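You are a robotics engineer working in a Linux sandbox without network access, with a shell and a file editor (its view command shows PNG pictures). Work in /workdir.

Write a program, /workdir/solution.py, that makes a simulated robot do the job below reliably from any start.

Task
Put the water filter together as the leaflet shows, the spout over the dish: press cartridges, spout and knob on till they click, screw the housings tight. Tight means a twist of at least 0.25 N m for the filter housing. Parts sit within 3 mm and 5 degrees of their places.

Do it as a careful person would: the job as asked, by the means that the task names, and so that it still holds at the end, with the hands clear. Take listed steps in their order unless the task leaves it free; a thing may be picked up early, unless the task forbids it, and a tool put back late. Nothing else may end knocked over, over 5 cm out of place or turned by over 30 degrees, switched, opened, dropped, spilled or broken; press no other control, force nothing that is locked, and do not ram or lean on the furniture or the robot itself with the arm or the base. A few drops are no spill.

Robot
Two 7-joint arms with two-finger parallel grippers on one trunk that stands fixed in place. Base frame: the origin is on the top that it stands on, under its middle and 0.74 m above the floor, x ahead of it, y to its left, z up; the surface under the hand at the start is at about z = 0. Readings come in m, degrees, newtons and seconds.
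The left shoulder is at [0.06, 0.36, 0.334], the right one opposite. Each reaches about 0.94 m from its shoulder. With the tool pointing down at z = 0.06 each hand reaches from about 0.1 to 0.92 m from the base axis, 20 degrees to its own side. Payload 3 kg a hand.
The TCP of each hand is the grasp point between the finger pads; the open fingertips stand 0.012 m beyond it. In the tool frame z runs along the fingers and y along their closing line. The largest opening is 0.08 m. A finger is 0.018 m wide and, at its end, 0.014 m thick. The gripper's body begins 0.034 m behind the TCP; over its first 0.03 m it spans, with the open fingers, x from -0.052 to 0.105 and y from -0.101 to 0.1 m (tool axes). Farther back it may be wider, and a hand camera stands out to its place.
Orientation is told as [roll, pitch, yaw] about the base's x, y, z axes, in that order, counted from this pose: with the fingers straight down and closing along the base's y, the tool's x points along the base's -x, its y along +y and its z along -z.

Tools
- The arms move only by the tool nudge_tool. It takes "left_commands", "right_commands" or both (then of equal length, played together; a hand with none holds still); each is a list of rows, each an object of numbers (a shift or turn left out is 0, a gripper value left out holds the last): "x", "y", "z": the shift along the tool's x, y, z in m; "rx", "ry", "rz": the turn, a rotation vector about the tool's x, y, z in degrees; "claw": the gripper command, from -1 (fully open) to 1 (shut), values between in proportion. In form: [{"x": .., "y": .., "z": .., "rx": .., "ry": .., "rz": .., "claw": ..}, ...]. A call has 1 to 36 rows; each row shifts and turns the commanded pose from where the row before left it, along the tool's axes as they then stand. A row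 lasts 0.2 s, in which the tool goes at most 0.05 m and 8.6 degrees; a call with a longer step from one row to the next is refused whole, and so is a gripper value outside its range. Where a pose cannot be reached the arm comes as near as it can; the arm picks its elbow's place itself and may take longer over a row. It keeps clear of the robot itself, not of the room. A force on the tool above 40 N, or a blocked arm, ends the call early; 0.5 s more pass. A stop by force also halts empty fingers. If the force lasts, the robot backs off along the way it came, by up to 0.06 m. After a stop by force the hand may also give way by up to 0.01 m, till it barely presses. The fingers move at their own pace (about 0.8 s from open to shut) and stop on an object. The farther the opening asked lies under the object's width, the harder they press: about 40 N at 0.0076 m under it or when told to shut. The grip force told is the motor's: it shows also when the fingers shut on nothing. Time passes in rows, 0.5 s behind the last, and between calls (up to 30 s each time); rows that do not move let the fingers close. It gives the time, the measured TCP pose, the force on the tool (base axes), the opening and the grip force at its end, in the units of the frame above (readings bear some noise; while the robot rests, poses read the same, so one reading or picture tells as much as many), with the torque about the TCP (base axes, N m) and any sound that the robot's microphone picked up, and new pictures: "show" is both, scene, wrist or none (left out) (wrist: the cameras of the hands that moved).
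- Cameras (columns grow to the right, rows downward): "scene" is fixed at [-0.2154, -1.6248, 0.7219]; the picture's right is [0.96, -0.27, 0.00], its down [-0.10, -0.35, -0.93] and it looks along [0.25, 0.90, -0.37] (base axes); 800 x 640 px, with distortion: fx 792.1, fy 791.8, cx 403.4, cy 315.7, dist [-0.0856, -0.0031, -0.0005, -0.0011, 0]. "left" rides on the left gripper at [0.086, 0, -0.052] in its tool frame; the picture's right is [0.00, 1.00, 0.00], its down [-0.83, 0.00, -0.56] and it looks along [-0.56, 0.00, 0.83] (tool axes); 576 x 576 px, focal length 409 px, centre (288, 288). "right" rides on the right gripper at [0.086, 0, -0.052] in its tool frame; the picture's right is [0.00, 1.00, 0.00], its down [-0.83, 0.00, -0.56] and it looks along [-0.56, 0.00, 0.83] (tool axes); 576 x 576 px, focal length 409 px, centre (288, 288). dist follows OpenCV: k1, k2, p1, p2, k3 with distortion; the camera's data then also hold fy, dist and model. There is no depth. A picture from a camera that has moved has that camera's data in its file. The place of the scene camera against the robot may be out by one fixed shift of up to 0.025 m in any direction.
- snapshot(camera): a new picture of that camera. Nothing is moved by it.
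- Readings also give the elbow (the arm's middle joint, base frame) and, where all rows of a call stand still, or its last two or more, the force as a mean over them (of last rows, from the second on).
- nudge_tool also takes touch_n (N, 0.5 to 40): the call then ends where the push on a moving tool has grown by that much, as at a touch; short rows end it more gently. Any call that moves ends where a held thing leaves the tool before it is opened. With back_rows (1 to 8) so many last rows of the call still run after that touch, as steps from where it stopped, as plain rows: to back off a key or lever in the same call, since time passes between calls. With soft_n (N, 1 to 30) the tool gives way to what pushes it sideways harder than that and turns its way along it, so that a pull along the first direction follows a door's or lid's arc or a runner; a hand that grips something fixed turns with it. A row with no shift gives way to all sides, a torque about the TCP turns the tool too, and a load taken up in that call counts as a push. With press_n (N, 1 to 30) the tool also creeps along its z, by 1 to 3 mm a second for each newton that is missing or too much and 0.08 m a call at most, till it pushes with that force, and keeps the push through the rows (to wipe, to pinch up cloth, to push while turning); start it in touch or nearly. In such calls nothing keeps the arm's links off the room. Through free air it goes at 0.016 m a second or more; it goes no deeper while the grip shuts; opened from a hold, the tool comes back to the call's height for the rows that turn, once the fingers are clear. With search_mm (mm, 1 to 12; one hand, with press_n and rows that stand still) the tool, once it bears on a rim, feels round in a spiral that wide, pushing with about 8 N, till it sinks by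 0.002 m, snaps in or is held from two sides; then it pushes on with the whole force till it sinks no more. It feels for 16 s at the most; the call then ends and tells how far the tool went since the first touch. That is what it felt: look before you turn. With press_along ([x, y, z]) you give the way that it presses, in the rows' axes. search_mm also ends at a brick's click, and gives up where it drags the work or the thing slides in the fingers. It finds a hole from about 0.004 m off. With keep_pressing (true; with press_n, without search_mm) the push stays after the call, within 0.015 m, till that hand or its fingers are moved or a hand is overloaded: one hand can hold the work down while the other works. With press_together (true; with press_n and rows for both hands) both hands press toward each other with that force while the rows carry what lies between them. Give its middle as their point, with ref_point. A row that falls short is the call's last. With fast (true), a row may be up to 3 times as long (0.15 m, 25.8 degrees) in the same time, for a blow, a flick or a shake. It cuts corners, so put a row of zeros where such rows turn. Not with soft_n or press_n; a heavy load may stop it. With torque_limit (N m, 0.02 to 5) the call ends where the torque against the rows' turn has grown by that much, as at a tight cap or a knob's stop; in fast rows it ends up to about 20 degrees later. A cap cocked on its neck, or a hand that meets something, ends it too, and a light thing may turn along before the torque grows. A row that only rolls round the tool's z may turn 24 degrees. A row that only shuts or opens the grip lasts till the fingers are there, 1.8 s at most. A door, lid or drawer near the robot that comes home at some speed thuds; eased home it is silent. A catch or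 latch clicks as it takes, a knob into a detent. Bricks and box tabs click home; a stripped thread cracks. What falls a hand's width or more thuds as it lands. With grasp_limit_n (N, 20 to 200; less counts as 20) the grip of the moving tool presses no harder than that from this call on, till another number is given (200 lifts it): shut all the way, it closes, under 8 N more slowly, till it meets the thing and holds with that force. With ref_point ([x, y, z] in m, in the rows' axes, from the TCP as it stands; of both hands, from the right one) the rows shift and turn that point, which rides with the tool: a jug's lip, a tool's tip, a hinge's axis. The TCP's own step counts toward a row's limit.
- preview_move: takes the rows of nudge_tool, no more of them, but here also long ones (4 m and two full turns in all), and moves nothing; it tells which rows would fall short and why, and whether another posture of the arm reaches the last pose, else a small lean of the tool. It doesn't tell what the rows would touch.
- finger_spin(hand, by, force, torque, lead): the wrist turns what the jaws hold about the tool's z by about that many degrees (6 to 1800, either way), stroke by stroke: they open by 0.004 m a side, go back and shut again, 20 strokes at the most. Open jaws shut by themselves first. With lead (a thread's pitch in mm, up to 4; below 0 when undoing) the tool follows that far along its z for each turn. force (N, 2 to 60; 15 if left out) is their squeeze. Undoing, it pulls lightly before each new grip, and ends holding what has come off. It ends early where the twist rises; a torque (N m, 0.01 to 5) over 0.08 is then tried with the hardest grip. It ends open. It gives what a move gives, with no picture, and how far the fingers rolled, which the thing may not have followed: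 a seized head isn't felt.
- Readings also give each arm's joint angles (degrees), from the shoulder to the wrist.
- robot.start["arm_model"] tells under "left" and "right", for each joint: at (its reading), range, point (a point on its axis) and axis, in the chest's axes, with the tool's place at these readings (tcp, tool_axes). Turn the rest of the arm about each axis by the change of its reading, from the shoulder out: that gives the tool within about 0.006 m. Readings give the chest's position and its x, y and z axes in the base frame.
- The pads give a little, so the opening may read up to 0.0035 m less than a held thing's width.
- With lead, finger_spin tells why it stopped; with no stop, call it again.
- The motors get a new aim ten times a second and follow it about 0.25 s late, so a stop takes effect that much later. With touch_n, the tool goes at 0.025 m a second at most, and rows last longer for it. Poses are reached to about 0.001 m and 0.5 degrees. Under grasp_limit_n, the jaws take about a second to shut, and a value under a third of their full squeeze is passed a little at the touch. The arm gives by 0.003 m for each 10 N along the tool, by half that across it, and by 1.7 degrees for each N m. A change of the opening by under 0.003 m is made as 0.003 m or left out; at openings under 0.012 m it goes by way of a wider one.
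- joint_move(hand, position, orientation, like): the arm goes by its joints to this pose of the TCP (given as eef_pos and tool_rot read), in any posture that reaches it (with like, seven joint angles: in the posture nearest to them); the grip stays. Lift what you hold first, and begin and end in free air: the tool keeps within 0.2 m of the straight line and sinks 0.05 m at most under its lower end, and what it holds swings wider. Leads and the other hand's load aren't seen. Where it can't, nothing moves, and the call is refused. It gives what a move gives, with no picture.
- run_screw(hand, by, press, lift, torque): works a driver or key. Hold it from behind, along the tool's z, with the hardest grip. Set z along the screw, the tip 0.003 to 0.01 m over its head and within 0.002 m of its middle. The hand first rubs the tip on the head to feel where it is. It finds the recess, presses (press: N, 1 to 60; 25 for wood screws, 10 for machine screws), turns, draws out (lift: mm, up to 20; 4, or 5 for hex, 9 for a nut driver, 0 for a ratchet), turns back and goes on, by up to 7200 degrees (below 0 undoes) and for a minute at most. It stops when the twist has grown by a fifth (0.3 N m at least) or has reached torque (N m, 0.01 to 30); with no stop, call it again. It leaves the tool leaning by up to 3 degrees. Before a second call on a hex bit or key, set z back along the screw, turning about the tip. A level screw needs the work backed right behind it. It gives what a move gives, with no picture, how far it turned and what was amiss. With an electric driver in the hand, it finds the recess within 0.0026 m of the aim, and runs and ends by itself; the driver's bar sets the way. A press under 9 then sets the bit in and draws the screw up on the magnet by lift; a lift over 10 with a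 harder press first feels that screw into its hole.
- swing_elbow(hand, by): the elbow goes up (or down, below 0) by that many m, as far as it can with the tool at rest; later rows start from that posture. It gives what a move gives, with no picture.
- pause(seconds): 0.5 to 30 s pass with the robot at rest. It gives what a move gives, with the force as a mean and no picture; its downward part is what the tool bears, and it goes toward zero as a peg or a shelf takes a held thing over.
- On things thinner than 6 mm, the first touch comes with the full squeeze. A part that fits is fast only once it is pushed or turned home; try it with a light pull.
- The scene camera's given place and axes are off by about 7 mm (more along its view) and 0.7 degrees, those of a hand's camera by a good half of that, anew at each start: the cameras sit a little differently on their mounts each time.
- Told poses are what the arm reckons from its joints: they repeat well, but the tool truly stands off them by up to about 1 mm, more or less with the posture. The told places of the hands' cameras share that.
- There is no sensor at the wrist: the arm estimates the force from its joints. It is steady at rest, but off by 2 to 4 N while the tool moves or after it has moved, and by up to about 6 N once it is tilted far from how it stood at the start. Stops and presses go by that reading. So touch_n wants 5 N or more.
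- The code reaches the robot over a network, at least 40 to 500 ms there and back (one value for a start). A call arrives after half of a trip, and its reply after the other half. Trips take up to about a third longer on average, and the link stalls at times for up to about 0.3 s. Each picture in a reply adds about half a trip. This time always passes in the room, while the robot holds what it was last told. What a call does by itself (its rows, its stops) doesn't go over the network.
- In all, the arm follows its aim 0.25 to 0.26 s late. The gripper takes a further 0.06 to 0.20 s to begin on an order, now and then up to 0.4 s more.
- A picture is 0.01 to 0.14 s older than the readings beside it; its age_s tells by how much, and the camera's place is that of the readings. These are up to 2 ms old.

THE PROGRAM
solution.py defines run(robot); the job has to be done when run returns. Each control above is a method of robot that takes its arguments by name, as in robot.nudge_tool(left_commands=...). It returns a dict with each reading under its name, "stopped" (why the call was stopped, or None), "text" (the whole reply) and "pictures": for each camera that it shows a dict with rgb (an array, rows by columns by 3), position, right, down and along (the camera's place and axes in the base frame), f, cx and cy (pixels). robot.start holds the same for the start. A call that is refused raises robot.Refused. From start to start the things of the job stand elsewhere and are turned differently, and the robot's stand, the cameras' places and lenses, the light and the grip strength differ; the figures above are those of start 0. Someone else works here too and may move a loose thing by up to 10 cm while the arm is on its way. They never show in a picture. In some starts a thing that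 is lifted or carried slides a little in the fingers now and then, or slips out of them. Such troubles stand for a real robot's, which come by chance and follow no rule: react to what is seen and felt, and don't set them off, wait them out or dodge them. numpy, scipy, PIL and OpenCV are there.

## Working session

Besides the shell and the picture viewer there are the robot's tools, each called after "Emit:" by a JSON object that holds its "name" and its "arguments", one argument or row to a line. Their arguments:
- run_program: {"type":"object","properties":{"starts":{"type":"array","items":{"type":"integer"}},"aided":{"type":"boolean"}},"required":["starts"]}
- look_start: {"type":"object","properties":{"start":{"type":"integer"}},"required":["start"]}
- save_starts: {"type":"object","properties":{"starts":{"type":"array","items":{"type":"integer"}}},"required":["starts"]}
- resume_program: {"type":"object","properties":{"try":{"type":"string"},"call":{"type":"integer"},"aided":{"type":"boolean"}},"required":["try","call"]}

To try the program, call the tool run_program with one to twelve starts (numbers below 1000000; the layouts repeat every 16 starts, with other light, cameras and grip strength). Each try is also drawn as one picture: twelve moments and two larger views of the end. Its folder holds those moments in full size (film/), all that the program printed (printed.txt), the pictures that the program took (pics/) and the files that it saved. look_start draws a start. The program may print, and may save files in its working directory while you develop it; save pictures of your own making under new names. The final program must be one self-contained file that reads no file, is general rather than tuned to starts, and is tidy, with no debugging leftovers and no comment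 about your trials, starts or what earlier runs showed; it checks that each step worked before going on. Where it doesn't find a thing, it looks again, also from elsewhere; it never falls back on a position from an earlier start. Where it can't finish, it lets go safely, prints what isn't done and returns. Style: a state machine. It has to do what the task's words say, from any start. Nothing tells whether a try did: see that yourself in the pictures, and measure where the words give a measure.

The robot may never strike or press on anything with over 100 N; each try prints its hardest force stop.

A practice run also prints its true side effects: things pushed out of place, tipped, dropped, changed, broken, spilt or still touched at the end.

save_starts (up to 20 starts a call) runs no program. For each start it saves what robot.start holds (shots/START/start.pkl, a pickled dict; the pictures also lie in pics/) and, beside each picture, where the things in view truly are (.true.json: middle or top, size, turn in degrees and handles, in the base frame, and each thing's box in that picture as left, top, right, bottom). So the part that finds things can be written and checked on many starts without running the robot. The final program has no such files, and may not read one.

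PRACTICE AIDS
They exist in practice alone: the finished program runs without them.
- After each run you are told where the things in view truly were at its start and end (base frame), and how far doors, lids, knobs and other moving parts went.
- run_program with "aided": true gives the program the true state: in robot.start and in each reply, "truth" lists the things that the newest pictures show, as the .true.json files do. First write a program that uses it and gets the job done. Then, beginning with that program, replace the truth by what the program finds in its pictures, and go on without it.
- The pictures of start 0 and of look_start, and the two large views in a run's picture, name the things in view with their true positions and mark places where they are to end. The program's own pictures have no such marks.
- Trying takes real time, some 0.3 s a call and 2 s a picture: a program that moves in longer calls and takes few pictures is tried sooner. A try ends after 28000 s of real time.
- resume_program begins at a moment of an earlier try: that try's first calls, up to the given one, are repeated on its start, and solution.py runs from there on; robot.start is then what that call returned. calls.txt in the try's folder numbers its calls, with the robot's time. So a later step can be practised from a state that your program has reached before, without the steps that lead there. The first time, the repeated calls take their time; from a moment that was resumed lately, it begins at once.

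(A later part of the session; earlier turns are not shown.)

```bash
cd /workdir; cat src/70_job.py
```

```text
# ---------------------------------------------------------------------------
# The job, as a state machine. Each state is a method that returns the next state.
# ---------------------------------------------------------------------------
class State(Enum):
    SURVEY = auto()
    CHOOSE = auto()
    APPROACH = auto()
    GRASP = auto()
    PUSH = auto()
    TAMP = auto()
    CARRY = auto()
    ALIGN = auto()
    SET_DOWN = auto()
    FIT = auto()
    PRESS = auto()
    SCREW = auto()
    RELEASE = auto()
    CHECK = auto()
    REVIEW = auto()
    LOOK_AGAIN = auto()
    RECOVER = auto()
    LEAVE = auto()
    END = auto()


MOST_SETBACKS, MOST_PLANS = 40, 120
TIGHT, LEAST_TURN = 0.5, 720
# Where the left camera stops to see the whole table (x, y, z, heading, lean); the right one mirrors it.
SURVEY_STOPS = ((0.30, 0.62, 0.50, 40, 42), (0.45, 0.36, 0.52, 0, 34), (0.38, 0.22, 0.50, -10, 52),
                (0.27, 0.08, 0.48, -60, 34), (0.42, 0.06, 0.52, -90, 34), (0.38, -0.10, 0.50, -20, 34),
                (0.40, 0.0, 0.50, 40, 34))


def survey_pose(side, x, y, z, heading, lean):
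    rotation = turn(2, side * heading) @ turn(1, lean) @ TOOL_DOWN
    return moved(rotation, [x, side * y, z] - origin(rotation @ Camera.MOUNT))


class Job:
    def __init__(self, robot):
        self.robot, self.world = robot, World()
        self.arms = [Arm(robot, hand) for hand in ("left", "right")]
        self.planner = Planner(self.world, self.arms)
        self.plan = self.hold = self.place = self.goal = self.missing = self.last_seen = None
        self.setbacks = self.plans = self.dead_ends = 0
        self.replans = self.failed_tries = 0

    def run(self):
        state = State.SURVEY
        while state is not State.END:
            try:
                state = getattr(self, state.name.lower())()
            except Exception as trouble:
                state = self.setback(trouble, State.END if state is State.LEAVE else State.RECOVER)
            if self.setbacks > MOST_SETBACKS and state is not State.END:
                state = State.LEAVE
        for seat in self.world.open_seats():
            print(f"Not done: a {seat.shape.name} isn't fitted.")

    def setback(self, trouble, state):
        self.setbacks += 1
        print(f"Setback: {trouble}")
        return state

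    # Moving and looking.

    def send_home(self, arm):
        if arm.parked:
            return
        self.arm = arm
        route = self.planner.way_home(arm)
        arm.stuck = True
        if route:
            arm.follow(route)
        else:
            arm.go(in_the_open(arm.pose, LEVELS[-2]))
            arm.hop(arm.easiest(arm.park))
        arm.stuck = False

    def call_on(self, arm):
        """Gives the table to this arm."""
        for other in self.arms:
            if other is not arm:
                self.send_home(other)
        self.arm = arm

    def start_out(self, arm, goal, route, width=None):
        self.call_on(arm)
        self.goal = goal
        if width is not None:
            arm.grip(width)
        arm.follow(route, goal)

    def look_at(self, point, distance, count, leans=(0, 17, 34), arms=None):
        """Pictures of a point from several sides."""
        views = []
        for _ in range(count):
            found = self.planner.viewpoint(arms or self.arms, point, distance, leans, views)
            if found:
                self.start_out(*found)
                views.append(self.arm.look())
        return views

    def sweep(self, offset):
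        """Pictures of the whole table from high above it."""
        views = []
        for arm in self.arms:
            self.call_on(arm)
            self.send_home(arm)
            arm.grip(0.08)
            relief = find_hop(arm, arm.pose, arm.posture, arm.park, arm.park, hand_balls(0.08), self.planner.solids())
            if relief and arm.chain.strain(arm.posture) > 1.0:
                arm.follow(relief)
            for stop in SURVEY_STOPS:
                arm.travel(line(arm.pose, moved(survey_pose(arm.side, *stop), offset), 0.045), exactly=False)
                views.append(arm.look())
        return views

    def miss(self, part, place):
        """Gives up the part's known pose, to look for it round the place."""
        self.missing, self.last_seen, part.seat = part, place, None
        part.put(None)
        return State.LOOK_AGAIN

    def lose(self, part, trouble):
        return self.setback(f"the {part.shape.name} {trouble}", self.miss(part, part.middle))

    # The states.

    def survey(self):
        """Finds the base, the cameras' errors and all that is loose."""
        world, first = self.world, self.world.base.pose is None
        if first:
            for arm in self.arms:
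                arm.go(raised(arm.pose, arm.park[2, 3]), 0.045)
        views = self.sweep(0.03 * np.array([0, (self.dead_ends + 1) % 3 - 1, 0]))
        if first:
            world.find_base(views)
            if world.base.pose is None:
                return self.dead_end("the base isn't found")
        for thing in world.things[1:]:
            if thing.seat is None:
                thing.put(None)
        world.search(views)
        if first:
            world.read_labels(views)
            for arm in self.arms[::-1]:
                views += self.look_at(carry(world.base.pose, np.array([[0, 0.03, DECK]]))[0], 0.22, 3, (0,), [arm])
            world.base.put(calibrate(views, world.base.pose, world.solids(world.base))[0])
            for thing in world.things[1:]:
                if thing.pose is not None:
                    thing.put(world.settle(thing, thing.pose, views)[0])
        return State.CHOOSE

    def dead_end(self, trouble):
        self.dead_ends += 1
        self.planner.failures.clear()
        for part in self.world.parts:
            part.set_aside = min(part.set_aside, 1)
        return self.setback(trouble, State.SURVEY if self.dead_ends < 4 else State.LEAVE)

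    def choose(self):
        world = self.world
        self.plans += 1
        if self.plans > MOST_PLANS:
            return State.LEAVE
        if not world.open_seats():
            return State.REVIEW
        if not world.due():
            return self.dead_end(f"no {world.open_seats()[0].shape.name} is found")
        self.plan = self.planner.next_plan()
        if self.plan:
            return State.TAMP if isinstance(self.plan, Tamp) else State.APPROACH
        if all(arm.parked for arm in self.arms):
            return self.dead_end(f"there is no way to the {world.due()[0].shape.name}")
        for arm in self.arms:
            self.send_home(arm)
        return State.CHOOSE

    def approach(self):
        """Brings the hand over the part and makes sure that it still lies as planned."""
        plan, world = self.plan, self.world
        arm, part = plan.arm, plan.part
        self.start_out(arm, plan.tool, plan.route, plan.opening)
        if isinstance(plan, Transfer) and not arm.in_reach(plan.onward.legs[0]):
            raise Halt("the way on is out of reach")
        view, planned = arm.look(), part.pose
        pose, support = world.refit(part, planned, [view])
        found_again = part is self.missing and length(part.middle - self.last_seen) < 0.004
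        if support < 0.3 and not found_again or self.replans > 3:
            self.replans = 0
            self.planner.note_failure(arm, plan.tool)
            return self.lose(part, "isn't where it was")
        if support >= 0.3:
            part.put(pose)
            world.orient(part, [view])
        self.goal = part.pose @ invert(planned) @ plan.tool
        self.replans += 1
        if differ(self.goal, plan.tool, 0.006 * self.replans, 6 * self.replans):
            return State.CHOOSE
        self.replans = 0
        arm.go(moved(self.goal, APPROACH * UP))
        if arm.feel(self.goal) > 0.003:
            raise Halt("the fingers met something")
        return State.PUSH if isinstance(plan, Push) else State.GRASP

    def grasp(self):
        arm, plan = self.arm, self.plan
        arm.grip(0)
        if not arm.holds(plan.grip.width):
            raise Halt(f"the {plan.part.shape.name} isn't in the fingers")
        self.hold, self.place, self.failed_tries, arm.clicked = plan.grip.tool, plan.part.pose, 0, False
        if plan.part.shape is HOUSING and plan.target.seat and plan.target.seat is self.world.stuck_on(plan.part):
            self.place = self.world.seat_pose(plan.target.seat)
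            return State.SCREW
        arm.go(moved(self.goal, APPROACH * UP), 0.015)
        return State.CARRY

    def push(self):
        arm, plan = self.arm, self.plan
        start, way = origin(arm.pose), unit(plan.offset)
        plan.part.set_aside += 1
        arm.feel(moved(self.goal, plan.offset), force=15)
        place = plan.part.middle + origin(arm.pose) - start
        arm.go(moved(arm.pose, -0.008 * way))
        arm.rise(APPROACH)
        return self.miss(plan.part, place)

    def tamp(self):
        arm, plan = self.plan.arm, self.plan
        self.start_out(arm, plan.tool, plan.route, plan.opening)
        arm.go(plan.tool)
        arm.feel(moved(plan.tool, -0.028 * UP), 0.003, 12)
        arm.go(moved(plan.tool, 0.03 * UP))
        plan.part.seat = plan.seat
        plan.part.put(self.world.seat_pose(plan.seat))
        return State.CHECK

    def carry(self):
        """Brings the part over its target; where that keeps going wrong, over the table, to be taken anew."""
        arm, plan, planner = self.arm, self.plan, self.planner
        solids = planner.solids(plan.part)
        wanted = [] if self.failed_tries > (2 if plan.target.seat else 5) else [plan.target]
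        fallbacks = [] if self.failed_tries > 5 else planner.fallbacks(plan.part, solids)
        for target in itertools.chain(wanted, fallbacks):
            costs = planner.placings(arm, plan.part, self.hold, plan.grip, target, solids)
            found = planner.carry_route(arm, plan.part, self.hold, plan.grip, target, costs, solids)
            if found:
                plan.target, (self.place, route) = target, found
                self.goal = self.place @ self.hold
                arm.follow(route, self.goal)
                return State.ALIGN
        planner.note_failure(arm, plan.tool)
        self.put_down_here()
        return self.lose(plan.part, "can't be carried on")

    def align(self):
        """Sees how the part sits in the fingers, and where its seat is in the same picture."""
        arm, part, seat, world = self.arm, self.plan.part, self.plan.target.seat, self.world
        if not arm.holds(self.plan.grip.width):
            raise Halt(f"the {part.shape.name} has left the fingers")
        view, planned = arm.look(), self.goal
        pose, support = locate(part.shape, arm.pose @ invert(self.hold), [view], [], IN_HAND, arm.pose)
        if support > 0.3:
            self.hold = invert(pose) @ arm.pose
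        self.goal = self.place @ self.hold
        if differ(self.goal, planned, 0.012, 8):
            return self.setback(f"the {part.shape.name} has slid in the fingers", State.CARRY)
        if seat is None:
            return State.SET_DOWN
        blockers = world.solids(part) + [solid.placed(pose) for solid in part.shape.solids]
        base, support = fit(BASE, world.base.pose, [view], blockers, NEARLY_FIXED, search=0.003)
        if support > 0.4:
            self.goal = moved(self.goal, origin(base @ shift(*seat.place)) - origin(world.seat_pose(seat)))
        return State.FIT

    def set_down(self):
        """An early touch is tried again elsewhere; if it comes there too, the part hangs lower than it seems."""
        arm, part = self.arm, self.plan.part
        arm.go(moved(self.goal, self.plan.target.hover * UP))
        if self.lower(0.02, -0.006) > 0.008 and not self.failed_tries:
            raise Halt("the place isn't free")
        part.set_aside += upright(part.pose) == upright(self.place)
        part.put(self.place)
        arm.grip(max(self.plan.grip.width + 0.004, 0.012), 1.6)  # The part stops rocking between the fingers.
        self.let_go()
        return State.CHECK

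    def lower(self, near, last):
        """Lowers the held part till it touches or is so far above its goal, slowly once near. Returns its height."""
        if self.arm.feel(moved(self.goal, near * UP), 0.004, 6) < 0.002:
            self.arm.feel(moved(self.goal, last * UP), 0.0015, 6)
        return self.height()

    def height(self):
        """How far the held part still is above its goal."""
        return self.arm.pose[2, 3] - self.goal[2, 3]

    def put_down_here(self):
        self.arm.feel(moved(self.arm.pose, -self.arm.pose[2, 3] * UP))
        self.plan.part.put(self.arm.pose @ invert(self.hold))
        self.let_go()

    def let_go(self):
        self.hold = None
        self.arm.grip(release_width(self.plan.grip))
        self.arm.go(backed(self.arm.pose, RETREAT), 0.015)

    def fit(self):
        """Lowers the part onto its seat, feeling for the way in where it stays on a rim."""
        arm, shape, seat = self.arm, self.plan.part.shape, self.plan.target.seat
        arm.go(moved(self.goal, seat.hover * UP))
        if self.lower(0.025, 0 if shape is RING else -0.002) > seat.entered and shape is not RING:
            arm.press(10, search_mm=4)
        if shape not in (RING, HOUSING, DISH):
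            return State.PRESS
        if self.height() > seat.entered:
            raise Halt(f"the {shape.name} doesn't go onto its seat")
        return State.SCREW if shape is HOUSING else State.RELEASE

    def press(self):
        """Presses harder and harder till the part clicks; with more than a steady push only past the rims.

        A cartridge that stays high a second time is taken to be past them, hanging lower than it seems.
        """
        arm, seat = self.arm, self.plan.target.seat
        for force in (15, 22, 30, 30):
            if not arm.clicked:
                arm.press(force)
        entered = self.height() < seat.entered or seat.shape in CARTRIDGES and self.failed_tries > 0
        for step in (0.0008, 0.0016, 0.003):
            if entered and not arm.clicked:
                arm.feel(moved(arm.pose, -0.024 * UP), step, 40)
        if not arm.clicked:
            raise Halt(f"the {seat.shape.name} doesn't click")
        return State.RELEASE

    def screw(self):
        """Screws the housing down tight. One that gets tight too soon, or not at all, is taken off again."""
        arm, start, turned, tight = self.arm, self.height(), 0, False
        for _ in range(3):
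            if not tight:
                more, tight = arm.twist(1100, TIGHT)
                turned += more
        if tight and turned > LEAST_TURN and start - self.height() > 0.003:
            return State.RELEASE
        arm.twist(-1400, 2 * TIGHT)
        raise Halt("the housing doesn't screw down")

    def release(self):
        part, seat = self.plan.part, self.plan.target.seat
        part.seat = seat
        part.put(moved(self.place, -seat.let_go * UP))
        self.let_go()
        return State.CHECK

    def check(self):
        """Looks whether the part stays where it was let go."""
        part, world = self.plan.part, self.world
        if part.seat and part.shape not in (RING, DISH):
            if world.sits(part, [self.arm.look()]) or world.sits(part, self.look_at(part.middle, 0.25, 2)):
                return State.CHOOSE
            return self.lose(part, "doesn't stay on its seat")
        pose, support = world.settle(part, part.pose, [self.arm.look()])
        if support < 0.3:
            return self.lose(part, "isn't where it was put")
        if part.seat and length(origin(pose) - origin(part.pose)) < 0.003 and pose[2, 2] > 0.996:
            return State.CHOOSE
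        part.put(pose)
        if part.seat:
            part.seat = None
            return self.setback(f"the {part.shape.name} isn't on its seat", State.CHOOSE)
        return State.CHOOSE

    def review(self):
        """Looks whether the parts that a hand could have knocked off are still in their places."""
        world = self.world
        views = self.look_at(carry(world.base.pose, np.array([[*RECESS, 0.06]]))[0], 0.3, 3, (0, 17))
        for part in world.parts:
            if views and part.shape in (DISH, SPOUT, KNOB) and not world.sits(part, views):
                return self.lose(part, "has left its seat")
        return State.LEAVE

    def look_again(self):
        """Looks for what is missing where it was last seen; if it seems to be well off from there, once more there."""
        part, place = self.missing, self.last_seen
        for _ in range(2):
            part.put(None)
            views = self.look_at(place, 0.34, 4)
            if views:
                self.world.search(views)
            if part.pose is None:
                return State.SURVEY
            if part.seat or length((part.middle - place)[:2]) < 0.1:
                break
            place = part.middle
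        return State.CHOOSE

    def recover(self):
        """Draws the hand back after a move that went wrong."""
        arm = self.arm
        if self.goal is not None:
            self.planner.note_failure(arm, self.goal)
        self.goal = None
        if self.hold is not None and arm.holds(self.plan.grip.width):
            if arm.clicked and self.plan.target.seat:
                return State.RELEASE
            self.failed_tries += 1
            arm.feel(raised(arm.pose, (self.place @ self.hold)[2, 3] + self.plan.target.hover), force=30)
            return State.CARRY
        dropped, self.hold = self.hold, None
        if self.plan and arm is self.plan.arm:
            arm.grip(self.plan.opening)
        arm.feel(raised(arm.pose, min(arm.pose[2, 3] + APPROACH, 0.25)), force=30)
        if self.plan is None or self.plan.part.pose is None:
            return State.SURVEY
        if dropped is not None:
            self.plan.part.put(arm.pose @ invert(dropped))
        if self.plan.part.seat or length(origin(arm.pose) - self.plan.part.middle) > 0.15:
            return State.CHOOSE
        return self.miss(self.plan.part, self.plan.part.middle * [1, 1, 0])

    def leave(self):
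        """Puts down what is still held and takes both hands away."""
        if self.hold is not None:
            self.put_down_here()
        for arm in self.arms:
            self.send_home(arm)
        return State.END


def run(robot):
    Job(robot).run()
```

```bash
cd /workdir; cat src/66_planning.py
```

```text
# ---------------------------------------------------------------------------
# Planning what to move next, with which hand and where to.
# ---------------------------------------------------------------------------
AWKWARD = 6.5
STRADDLE = 0.05
HEADINGS = turn(2, np.arange(0, 360, 15))


@dataclass
class Target:
    """The poses at which a part may be let go, their costs, and from how far above it is lowered."""
    places: np.ndarray
    costs: np.ndarray
    hover: float
    seat: Seat = None


@dataclass
class Transfer:
    arm: Arm
    part: Thing
    tool: np.ndarray
    grip: Grip
    opening: float
    target: Target
    route: Route
    onward: Route


@dataclass
class Push:
    arm: Arm
    part: Thing
    tool: np.ndarray
    offset: np.ndarray
    route: Route
    opening: float = 0.0


@dataclass
class Tamp:
    arm: Arm
    part: Thing
    tool: np.ndarray
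    seat: Seat
    route: Route
    opening: float = STRADDLE


def grip_frames(part):
    """The poses of the part that its grips refer to. A leaning ring is taken at its high side and levelled so."""
    if part.shape is SPOUT:
        return part.pose[None]
    frames = respun(part.pose) @ HEADINGS
    if part.shape is not RING or not 0.5 < part.pose[2, 2] < 0.985:
        return frames
    walls = frames @ shift(0, *RING_WALL)
    walls = walls[np.argsort(-walls[:, 2, 3])[:3]]
    level = spin(2, np.arctan2(-walls[:, 0, 1], walls[:, 1, 1]))
    return moved(level, origin(walls) - 0.001 * UP) @ invert(shift(0, *RING_WALL))


def slid(part, offset):
    """Where a push leaves the part. The spout swings round to trail behind its hook."""
    if part.shape is not SPOUT:
        return moved(part.pose, offset)
    loop, angle = origin(part.pose @ SPOUT.loop), np.angle(complex(*part.pose[:2, 2]) / complex(*offset[:2]))
    swing = 2 * math.atan(math.tan(angle / 2) * math.exp(-length(offset) / 0.11)) - angle
    return moved(spin(2, swing) @ moved(part.pose, -loop), loop + offset)


def in_the_hook(part, tools):
    """The tools with their shut fingertips in the spout's hook, just above the table, and a cost for each."""
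    tools = moved(tools, origin(part.pose @ SPOUT.loop) * [1, 1, 0] - origin(backed(tools, -0.008)))
    return moved(tools, (0.0015 - tips_height(tools, 0))[:, None] * UP), 0


def behind(part, way, tools):
    """The tools with their shut fingertips near the middle of a cylinder's rear end, and a cost for each."""
    tools = moved(tools, part.middle - origin(backed(tools, -0.008)))
    balls = carry_balls(tools, hand_balls(0))
    axis = part.pose[:3, 2] * np.sign(part.pose[:3, 2] @ way)
    ahead = (balls[..., :3] - part.middle) @ axis
    off_axis = balls[..., :3] - part.middle - ahead[..., None] * axis
    hollow = part.shape is HOUSING and part.pose[:3, 2] @ way > 0
    middle, half_width = (part.shape.radius, 0.003) if hollow else (0, part.shape.radius)
    meets = np.abs(length(off_axis) - middle) < balls[..., 3] / 2 + half_width
    ahead = np.where(meets, ahead + balls[..., 3], -1)
    first = ahead > ahead.max(1, keepdims=True) - 0.001
    off_centre = length((off_axis * first[..., None]).sum(1) / first.sum(1)[:, None] * [1, 1, 0.3])
    back = part.shape.height / 2 + 0.006 + np.maximum(ahead.max(1), 0)
    return moved(tools, -back[:, None] * axis), 150 * off_centre


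def release_width(grip):
    return min(grip.width + (0.01 if grip.fits else 0.024), 0.08)


def tightness(balls, tools, solids, offsets):
    """A cost for how closely the hand passes the solids at these poses, and shifted from them; infinite on contact."""
    costs = np.zeros(len(tools))
    for offset in offsets:
        live = np.flatnonzero(np.isfinite(costs))
        gaps = clearance(solids, carry_balls(offset(tools[live]), balls), 0.015)
        costs[live] += np.where(gaps.min(-1, initial=1) > 0.0003, 0.04 * ((1 - gaps / 0.015) ** 2).sum(-1), np.inf)
    return costs


def from_above(top):
    return [lambda tools, rise=rise: moved(tools, rise * UP) for rise in (0, 0.012, top / 2, top)]


def backing_off():
    return [lambda tools, distance=distance: backed(tools, distance) for distance in (0, 0.02, RETREAT)]


def arm_costs(arm, tools, costs, solids, most=100):
    """Adds the strain of the best clear posture to the lowest costs; the others become infinite."""
    reach = length(origin(backed(tools, 0.207)) - arm.chain.shoulder)
    costs = np.where((reach > 0.18) & (reach < 0.8) & ~near_body(tools), costs, np.inf)
    best = np.argsort(costs + 4 * np.maximum(np.abs(reach - 0.52) - 0.15, 0))[:min(most, np.isfinite(costs).sum())]
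    total = np.full(len(tools), np.inf)
    if len(best):
        postures = arm.chain.solve(tools[best], 30)
        strains = arm.chain.strain(postures)
        usable = np.isfinite(strains) & (strains <= np.sort(strains, 1)[:, 15:16])
        usable[usable] = clearance(solids, arm.link_balls(postures[usable])).min(-1) > 0
        strains = np.where(usable, strains, np.inf)
        easiest = np.argsort(strains, 1)[:, :3]
        postures = np.nan_to_num(np.take_along_axis(postures, easiest[..., None], 1))
        entries = moved(tools[best], APPROACH * UP)
        way_out = np.stack([tools[best], entries, in_the_open(entries, 0)], 1)[:, None]
        on_the_way = arm.chain.strain(arm.chain.follow(postures, way_out)).max(-1)
        total[best] = costs[best] + np.maximum(np.take_along_axis(strains, easiest, 1), on_the_way).min(1)
    return total


def cheapest(costs, count):
    return np.argsort(costs)[:min(count, np.isfinite(costs).sum())]


class Planner:
    def __init__(self, world, arms):
        self.world, self.arms = world, arms
        self.failures, self.dice = [], np.random.default_rng(0)

    def solids(self, *without):
        return self.world.solids(*without) + self.world.bounds()

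    def note_failure(self, arm, tool):
        self.failures.append((arm, tool))

    def bad_luck(self, arm, tools):
        """A cost for poses like those that have gone wrong."""
        costs = np.zeros(len(tools))
        for failed_arm, failed in self.failures:
            if failed_arm is arm:
                near = length(origin(tools) - origin(failed)) < 0.02
                costs += near * np.where(length(turn_between(failed, tools)) < 0.4, 2.4, 0.6)
        return np.where(costs > 5, np.inf, costs)

    def effort(self, arm, tools):
        return self.bad_luck(arm, tools) + 0.4 * arm.parked + 0.1 * length(turn_between(arm.pose, tools))

    def route(self, arm, entry, end, balls, solids, start=None, posture=None, loaded=False):
        start, posture = (arm.pose, arm.posture) if start is None else (start, posture)
        best = find_route(arm, start, posture, entry, end, balls, solids)
        if best is None or not loaded and best.cost > 3:
            hop = find_hop(arm, start, posture, entry, end, balls, solids)
            if hop is not None and (best is None or hop.cost < best.cost):
                hop.cost += 3 * loaded
                return hop
        return best

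    def way_home(self, arm):
        """The route to where the arm waits; from a tight spot, by way of a pose nearby that has one. Or None."""
        balls, solids = hand_balls(arm.width), self.solids()
        route = None if arm.stuck else self.route(arm, arm.park, arm.park, balls, solids)
        if route:
            return route
        steps = self.dice.uniform(-1, 1, (150, 6)) * [0.12, 0.12, 0.05, 0.5, 0.5, 0.5] + [0, 0, 0.05, 0, 0, 0]
        paths = np.array([[moved(arm.pose @ small_motion(share * step * [0, 0, 0, 1, 1, 1]), share * step[:3])
                           for share in np.arange(1, 9) / 8] for step in steps])
        margin = min(clearance(solids, carry_balls(arm.pose, balls)).min(), 0) - 0.002
        postures, costs = follow_clear(arm, arm.posture, paths, balls, solids, margin)
        for i in np.flatnonzero(costs == 0)[:25]:
            route = self.route(arm, arm.park, arm.park, balls, solids, paths[i, -1], postures[i, -1])
            if route:
                return replace(route, legs=[paths[i]] + route.legs)
        return None

    def ways_to(self, arms, tools, costs, rise, width, solids):
        """Yields an arm, a pose and the route to so far above it, the best first."""
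        options = [(cost, arm, tool) for arm in arms for cost, tool in zip(arm_costs(
            arm, tools, costs + self.effort(arm, tools), solids), tools) if np.isfinite(cost)]
        for _, arm, tool in sorted(options, key=lambda option: option[0])[:14]:
            route = self.route(arm, moved(tool, rise * UP), tool, hand_balls(width), solids)
            if route:
                yield arm, tool, route

    def viewpoint(self, arms, point, distance, leans, taken=()):
        """An arm, its pose and its route for a clear view of the point, unlike the views already taken; or None."""
        solids = self.solids()
        heading, lean, back = grid(np.arange(0, 360, 30), (0, 17, 34, 51, 68), (1, 1.35))
        rotations = turn(2, heading) @ turn(1, lean) @ TOOL_DOWN
        cameras = rotations @ Camera.MOUNT
        eyes = point - (back * distance)[:, None] * cameras[:, :3, 2]
        tools = moved(rotations, eyes - origin(cameras))
        hidden = [any(solid.hides(eye, point[None], 0.06)[0] for solid in solids) for eye in eyes]
        costs = 8.0 * np.array(hidden) + 4 * ~np.isin(lean, leans) + 4 * (back > 1)
        costs += 5 * tightness(hand_balls(0.08) + [0, 0, 0, 0.015], tools, solids, backing_off())
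        for view in taken:
            costs += 4 * np.exp(-length(turn_between(view.tool, tools)) ** 2)
            costs += 4 * np.exp(-(length(eyes - origin(view.pose)) / (0.35 * distance)) ** 2)
        return next(self.ways_to(arms, tools, costs, 0, 0.08, solids), None)

    # Where a part may go.

    def spots(self, part, room, solids):
        """Free places on the table, spread out, the handiest first."""
        middle = origin(self.world.base.pose)
        points = np.stack(grid(np.arange(0.19, 0.62, 0.02), middle[1] + np.arange(-0.42, 0.53, 0.02), [0.015]), -1)
        solids = [solid for solid in solids if solid is not TABLE] + self.world.ghosts(None)
        gaps = clearance(solids, np.insert(points, 3, 0, 1), 0.16)
        reach = length(from_column(points))
        costs = 2 * length(points - part.middle) + length(points - middle) + 25 * np.maximum(room + 0.04 - gaps, 0)
        costs += 8 * np.maximum(points[:, 0] - middle[0] - 0.12, 0)  # From back there a part may roll out of reach.
        costs = np.where((gaps > room) & (reach > 0.32) & (reach < 0.62), costs, np.inf)
        chosen = []
        while len(chosen) < 8 and np.isfinite(costs).any():
            i = costs.argmin()
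            chosen.append((points[i] * [1, 1, 0], costs[i]))
            costs[length(points - points[i]) < 0.1] = np.inf
        return chosen

    def on_table(self, part, lies, room, solids):
        """The target of setting the part down in the open in one of these ways (pose, cost)."""
        spots, places, costs = self.spots(part, room, solids), [], []
        for lie, extra in lies:
            places.append(np.reshape([moved(HEADINGS @ lie, spot) for spot, _ in spots], (-1, 4, 4)))
            costs.append(np.repeat([cost + extra for _, cost in spots], len(HEADINGS)))
            if spots and abs(lie[2, 2]) < 0.2:
                costs[-1] += 2 * self.upending(part, lie, places[-1], solids + self.world.ghosts(part))
        return Target(np.concatenate(places), np.concatenate(costs), 0.035)

    def upending(self, part, lie, places, solids):
        """A cost for how awkward it would be to stand the part up from each of these places."""
        grips = [grip for grip in GRIPS[part.shape]
                 if grip.stands and 0.15 < -grip.tool[2, 2] < 0.72 and (lie @ grip.tool)[2, 2] < -0.6]
        grips = sorted(grips, key=lambda grip: grip.cost)[:6]
        tools = np.concatenate([places @ grip.tool for grip in grips])
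        costs = np.repeat([3 * max(0.45 + grip.tool[2, 2], 0) for grip in grips], len(places))
        costs = costs + tightness(hand_balls(grips[0].openings[0]), tools, solids, from_above(APPROACH))
        costs = [arm_costs(arm, tools, costs, solids, len(tools)) for arm in self.arms]
        return np.minimum(np.reshape(costs, (-1, len(places))).min(0), 6)

    def fallbacks(self, part, solids):
        """For a part that can't be brought to its target: the open table, then the place that it came from."""
        yield self.on_table(part, [(UPRIGHT, 0)] + [(lie, 1) for lie, _ in part.shape.lies], 0.07, solids)
        yield Target(part.pose[None], np.zeros(1), 0.035)

    def at_seat(self, seat):
        pose = moved(self.world.seat_pose(seat), seat.let_go * UP)
        places = pose[None] if seat.shape is SPOUT else pose @ HEADINGS
        return Target(places, np.zeros(len(places)), seat.hover, seat)

    def taken(self, part, target, without):
        """Whether another loose part lies in the way down to the seat."""
        solids = [solid for other in self.world.loose() if other not in (part, *without) for solid in other.solids]
        poses = moved(target.places[0], np.linspace(-target.seat.let_go, target.hover, 8)[:, None] * UP)
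        return clearance(solids, carry_balls(poses, part.shape.balls)).min() < 0

    # How to hold it at both ends.

    def picks(self, part, grips, solids):
        """The grips that the hand has room for, as arrays: grip's index, tool's pose, opening, cost."""
        poses = grip_frames(part)
        lifted = carry_balls(moved(part.pose, np.arange(0.006, 0.06, 0.006)[:, None] * UP), part.shape.balls)
        free = clearance(solids, lifted).min() > -0.005 or self.world.stuck_on(part) is not None
        solids, rows = solids + part.solids * (part.shape is SPOUT), []
        for i, grip in enumerate(grips):
            tools = poses @ grip.tool
            usable = (tools[:, 2, 2] < 0.05) & free
            for extra, opening in zip((0, 0.6), grip.openings):
                live = np.flatnonzero(usable)
                costs = tightness(hand_balls(opening), tools[live], solids, from_above(APPROACH)) if len(live) else []
                rows += [(i, tools[k], opening, grip.cost + extra + cost + 3 * abs(tools[k, 2, 1]))
                         for k, cost in zip(live, costs) if np.isfinite(cost)]
                usable[live[np.isfinite(costs)]] = False
        return [np.array(column) for column in zip(*rows)]

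    def placings(self, arm, part, hold, grip, target, solids):
        """The cost of each of the target's places for a part that is held so (the tool's pose in its frame)."""
        tools = target.places @ hold
        costs = target.costs + self.bad_luck(arm, tools) + np.where(tools[:, 2, 2] < 0.1, 0, np.inf)
        costs += np.where(grip.stands | (target.places[:, 2, 2] < 0.8), 0, np.inf)
        costs += 8 * np.maximum(tools[:, 2, 2] + 0.5, 0) * (part.shape is not SPOUT)
        for width, offsets in ((grip.width, from_above(target.hover)), (release_width(grip), backing_off())):
            live = np.isfinite(costs)
            costs[live] += tightness(hand_balls(width), tools[live], solids, offsets)
        if target.seat and part.shape is HOUSING:
            costs += tightness(hand_balls(grip.width + 0.008), tools, solids, from_above(0.02)).max()
        return arm_costs(arm, tools, costs, solids)

    def carry_route(self, arm, part, hold, grip, target, costs, solids, start=None, posture=None):
        """The best place for the held part and the route there, or None."""
        tools = target.places @ hold
        balls = np.vstack([hand_balls(grip.width), carry_balls(invert(hold), part.shape.balls)])
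        now = arm.pose if start is None else start
        costs = costs + 0.3 * length(turn_between(now, tools))
        found = []
        for i in cheapest(costs, 10):
            route = self.route(arm, moved(tools[i], target.hover * UP), tools[i], balls, solids, start, posture, True)
            if route is not None:
                found.append((costs[i] + route.cost, target.places[i], route))
                if len(found) > 2 or found[-1][0] < 2 * costs[i] + 1:
                    break
        return min(found, key=lambda entry: entry[0])[1:] if found else None

    def transfer(self, part, target, without, routed=True, limit=np.inf):
        """The best way to bring the part to the target, or None. Unless routed, tells only whether there is room."""
        solids = self.solids(part, *without)
        grips = [grip for grip in GRIPS[part.shape] if grip.fits or not target.seat]
        picks = self.picks(part, grips, solids)
        if not picks or not len(target.places) or target.seat and self.taken(part, target, without):
            return None
        indices, tools, openings, costs = picks
        placing, options = {}, []
        for arm in self.arms:
            fetching = arm_costs(arm, tools, costs + self.effort(arm, tools), solids, 250)
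            usable = 0
            for i in dict.fromkeys(indices[cheapest(fetching, len(fetching))]):
                placing[arm, i] = self.placings(arm, part, grips[i].tool, grips[i], target, solids)
                if np.isfinite(placing[arm, i]).any():
                    if not routed:
                        return True
                    options += [(fetching[k] + placing[arm, i].min() + 0.3 * rank, arm, k)
                                for rank, k in enumerate(cheapest(np.where(indices == i, fetching, np.inf), 5))]
                    usable += 1
                    if usable > 6:
                        break
        options = sorted((option for option in options if option[0] < limit), key=lambda option: option[0])
        for _, arm, k in options[:20]:
            grip, lifted = grips[indices[k]], moved(tools[k], APPROACH * UP)
            route = self.route(arm, lifted, tools[k], hand_balls(openings[k]), solids + part.solids)
            if route is None:
                continue
            posture = arm.chain.follow(route.posture, straight(tools[k], lifted, 3))[-1]
            costs = placing[arm, indices[k]]
            found = self.carry_route(arm, part, grip.tool, grip, target, costs, solids, lifted, posture)
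            if found:
                return Transfer(arm, part, tools[k], grip, openings[k], target, route, found[1])
        return None

    # What can be done with a part.

    def tamp(self, ring, seat, without):
        """Presses down a ring that sticks round its neck, with one finger on its high side."""
        solids = self.solids(ring, *without)
        tools = self.world.seat_pose(seat) @ HEADINGS @ shift(z=RING.height + 0.012) @ TOOL_DOWN
        costs = 4 * np.abs(tools[:, :2, 0] @ unit(ring.pose[:2, 2]))
        costs += tightness(hand_balls(STRADDLE + 0.002), tools, solids, from_above(APPROACH))
        for arm, tool, route in self.ways_to(self.arms, moved(tools, 0.028 * UP), costs, APPROACH, STRADDLE, solids):
            return Tamp(arm, ring, tool, seat, route)
        return None

    def advance(self, part, without=(), routed=True):
        """Fits an upright part; stands a lying one up; lays one down that stands on its head."""
        if part.shape is RING and self.world.stuck_on(part):
            return self.tamp(part, self.world.stuck_on(part), without)
        if upright(part.pose):
            plans = (self.transfer(part, self.at_seat(seat), without, routed) for seat in self.world.seats_for(part))
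            return next((plan for plan in plans if plan), None)
        if part.pose[2, 2] < -0.8:
            lies = [(part.shape.lying, 0)] + [(part.shape.leaning(90 + lean), 2) for lean in (25, -25)]
        else:
            lies = [(UPRIGHT, 0)] + [(part.shape.leaning(lean), 2) for lean in (25, -25) if part.shape in (KNOB, DISH)]
        target = self.on_table(part, lies, 0.065, self.solids(part, *without))
        limit = np.inf if part.set_aside or part.shape is SPOUT else AWKWARD
        return self.transfer(part, target, without, routed, limit)

    def set_aside(self, part, without=(), routed=True):
        """Moves a part into the open, lying as it does."""
        if part.set_aside > 3:
            return None
        pose = part.pose if part.shape is SPOUT else respun(part.pose)
        lie = max((lie for lie, _ in part.shape.lies), key=lambda lie: lie[2, :3] @ pose[2, :3])
        stands = upright(part.pose) and part.shape is not SPOUT
        room = 0.045 + (part.shape.radius if stands else part.shape.height / 2)
        return self.transfer(part, self.on_table(part, [(lie, 0)], room, self.solids(*without)), without, routed)

    def push(self, part, without=(), routed=True, farthest=0.3, most_skew=15):
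        """Slides a lying part till there is room to take it: a cylinder along its axis, the spout by its hook."""
        if part.shape.height < 0.05 or abs(part.pose[2, 2]) > 0.3 or part.set_aside > 6:
            return None
        solids, probe = self.solids(part, *without), Thing(part.shape)
        axis = unit(part.pose[:3, 2] * [1, 1, 0])
        if part.shape is SPOUT:
            ways = [way for way in HEADINGS[::2, :3, 0] if way @ axis > -0.1]
        else:
            lines = (axis, *self.world.base.pose[:3, :2].T)
            ways = [side * way for way in lines for side in (1, -1) if abs(way @ axis) > np.cos(np.radians(most_skew))]
        for distance in np.arange(0.03, farthest, 0.02):
            for way in list(ways):
                probe.put(slid(part, distance * way))
                ends = moved(np.stack([probe.pose, slid(part, (distance + 0.015) * way)]), 0.004 * UP)
                blocked = clearance(solids, carry_balls(ends, part.shape.balls)).min() < -0.004
                if blocked or probe.middle[0] < 0.08 or abs(probe.middle[1] - self.world.base.middle[1]) > 0.52:
                    ways = [other for other in ways if other is not way]
                elif self.can_take(probe, solids):
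                    plan = self.pushing(part, way, distance + (0.025 if part.shape is SPOUT else 0.015), solids)
                    if plan:
                        return plan
                    ways = [other for other in ways if other is not way]
        return None

    def pushing(self, part, way, distance, solids):
        """The best way to slide the part so far."""
        lean, azimuth, roll = grid((0, 15, 30, 42, 52, 60), np.arange(0, 360, 22.5), np.arange(0, 360, 22.5))
        tools = turn(2, np.degrees(math.atan2(way[1], way[0])) + azimuth) @ turn(1, lean) @ turn(2, roll) @ TOOL_DOWN
        tools = tools[(lean > 0) | (azimuth == 0)]
        tools, costs = in_the_hook(part, tools) if part.shape is SPOUT else behind(part, way, tools)
        along = [lambda tools, share=share: moved(tools, share * distance * way) for share in np.linspace(0.1, 1, 10)]
        costs += (tightness(hand_balls(0), tools, solids + part.solids, from_above(APPROACH))
                  + tightness(hand_balls(0), tools, solids, along) / 3 + 3 * (1 + tools[:, 2, 2]))
        for arm, tool, route in self.ways_to(self.arms, tools, costs, APPROACH, 0, solids + part.solids):
            stroke = line(tool, moved(tool, distance * way))
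            _, blocked = follow_clear(arm, route.posture, stroke[None], PALM, solids, 0)
            if not blocked[0]:
                return Push(arm, part, tool, (distance + 0.006) * way, route)
        return None

    # Which of them comes next.

    def can_take(self, part, solids):
        picks = self.picks(part, GRIPS[part.shape], solids)
        return bool(picks) and any(np.isfinite(arm_costs(arm, picks[1], picks[3], solids)).any() for arm in self.arms)

    def shut_in(self, part):
        """Whether the parts that are fitted before it would leave the hands no room to take it."""
        return not self.can_take(part, self.solids(*self.world.loose()) + self.world.ghosts(part))

    def in_the_way(self, part, action):
        """The fewest loose parts that must go before the action can be done; None if that wouldn't help."""
        others = sorted((other for other in self.world.loose() if other is not part),
                        key=lambda other: -length(other.middle - part.middle))
        if not action(part, others, False):
            return None
        for other in list(others):
            rest = [kept for kept in others if kept is not other]
            others = rest if action(part, rest, False) else others
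        return others[::-1]

    def free_up(self, part, actions, depth=2):
        """The first of the actions that can be done, or else the first step toward making room for one."""
        for action in actions:
            plan = action(part)
            if not plan and depth:
                plans = (self.free_up(other, (self.set_aside, self.push), depth - 1)
                         for other in self.in_the_way(part, action) or [])
                plan = next((plan for plan in plans if plan), None)
            if plan:
                return plan
        return None

    def next_plan(self):
        """Parts that would get shut in come first. Long and skew pushes, which may turn a part, are last resorts."""
        clearing = (self.set_aside, partial(self.push, farthest=0.08), self.push, partial(self.push, most_skew=37))
        due = self.world.due()
        if due[0].shape is not RING:
            for part in self.world.loose():
                plan = self.shut_in(part) and self.free_up(part, clearing)
                if plan:
                    return plan
        due.sort(key=lambda part: (not upright(part.pose), length(part.middle - self.world.base.middle)))
        plans = itertools.chain((self.advance(part) for part in due),
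                                (self.free_up(part, (self.advance, *clearing)) for part in due))
        return next((plan for plan in plans if plan), None)
```

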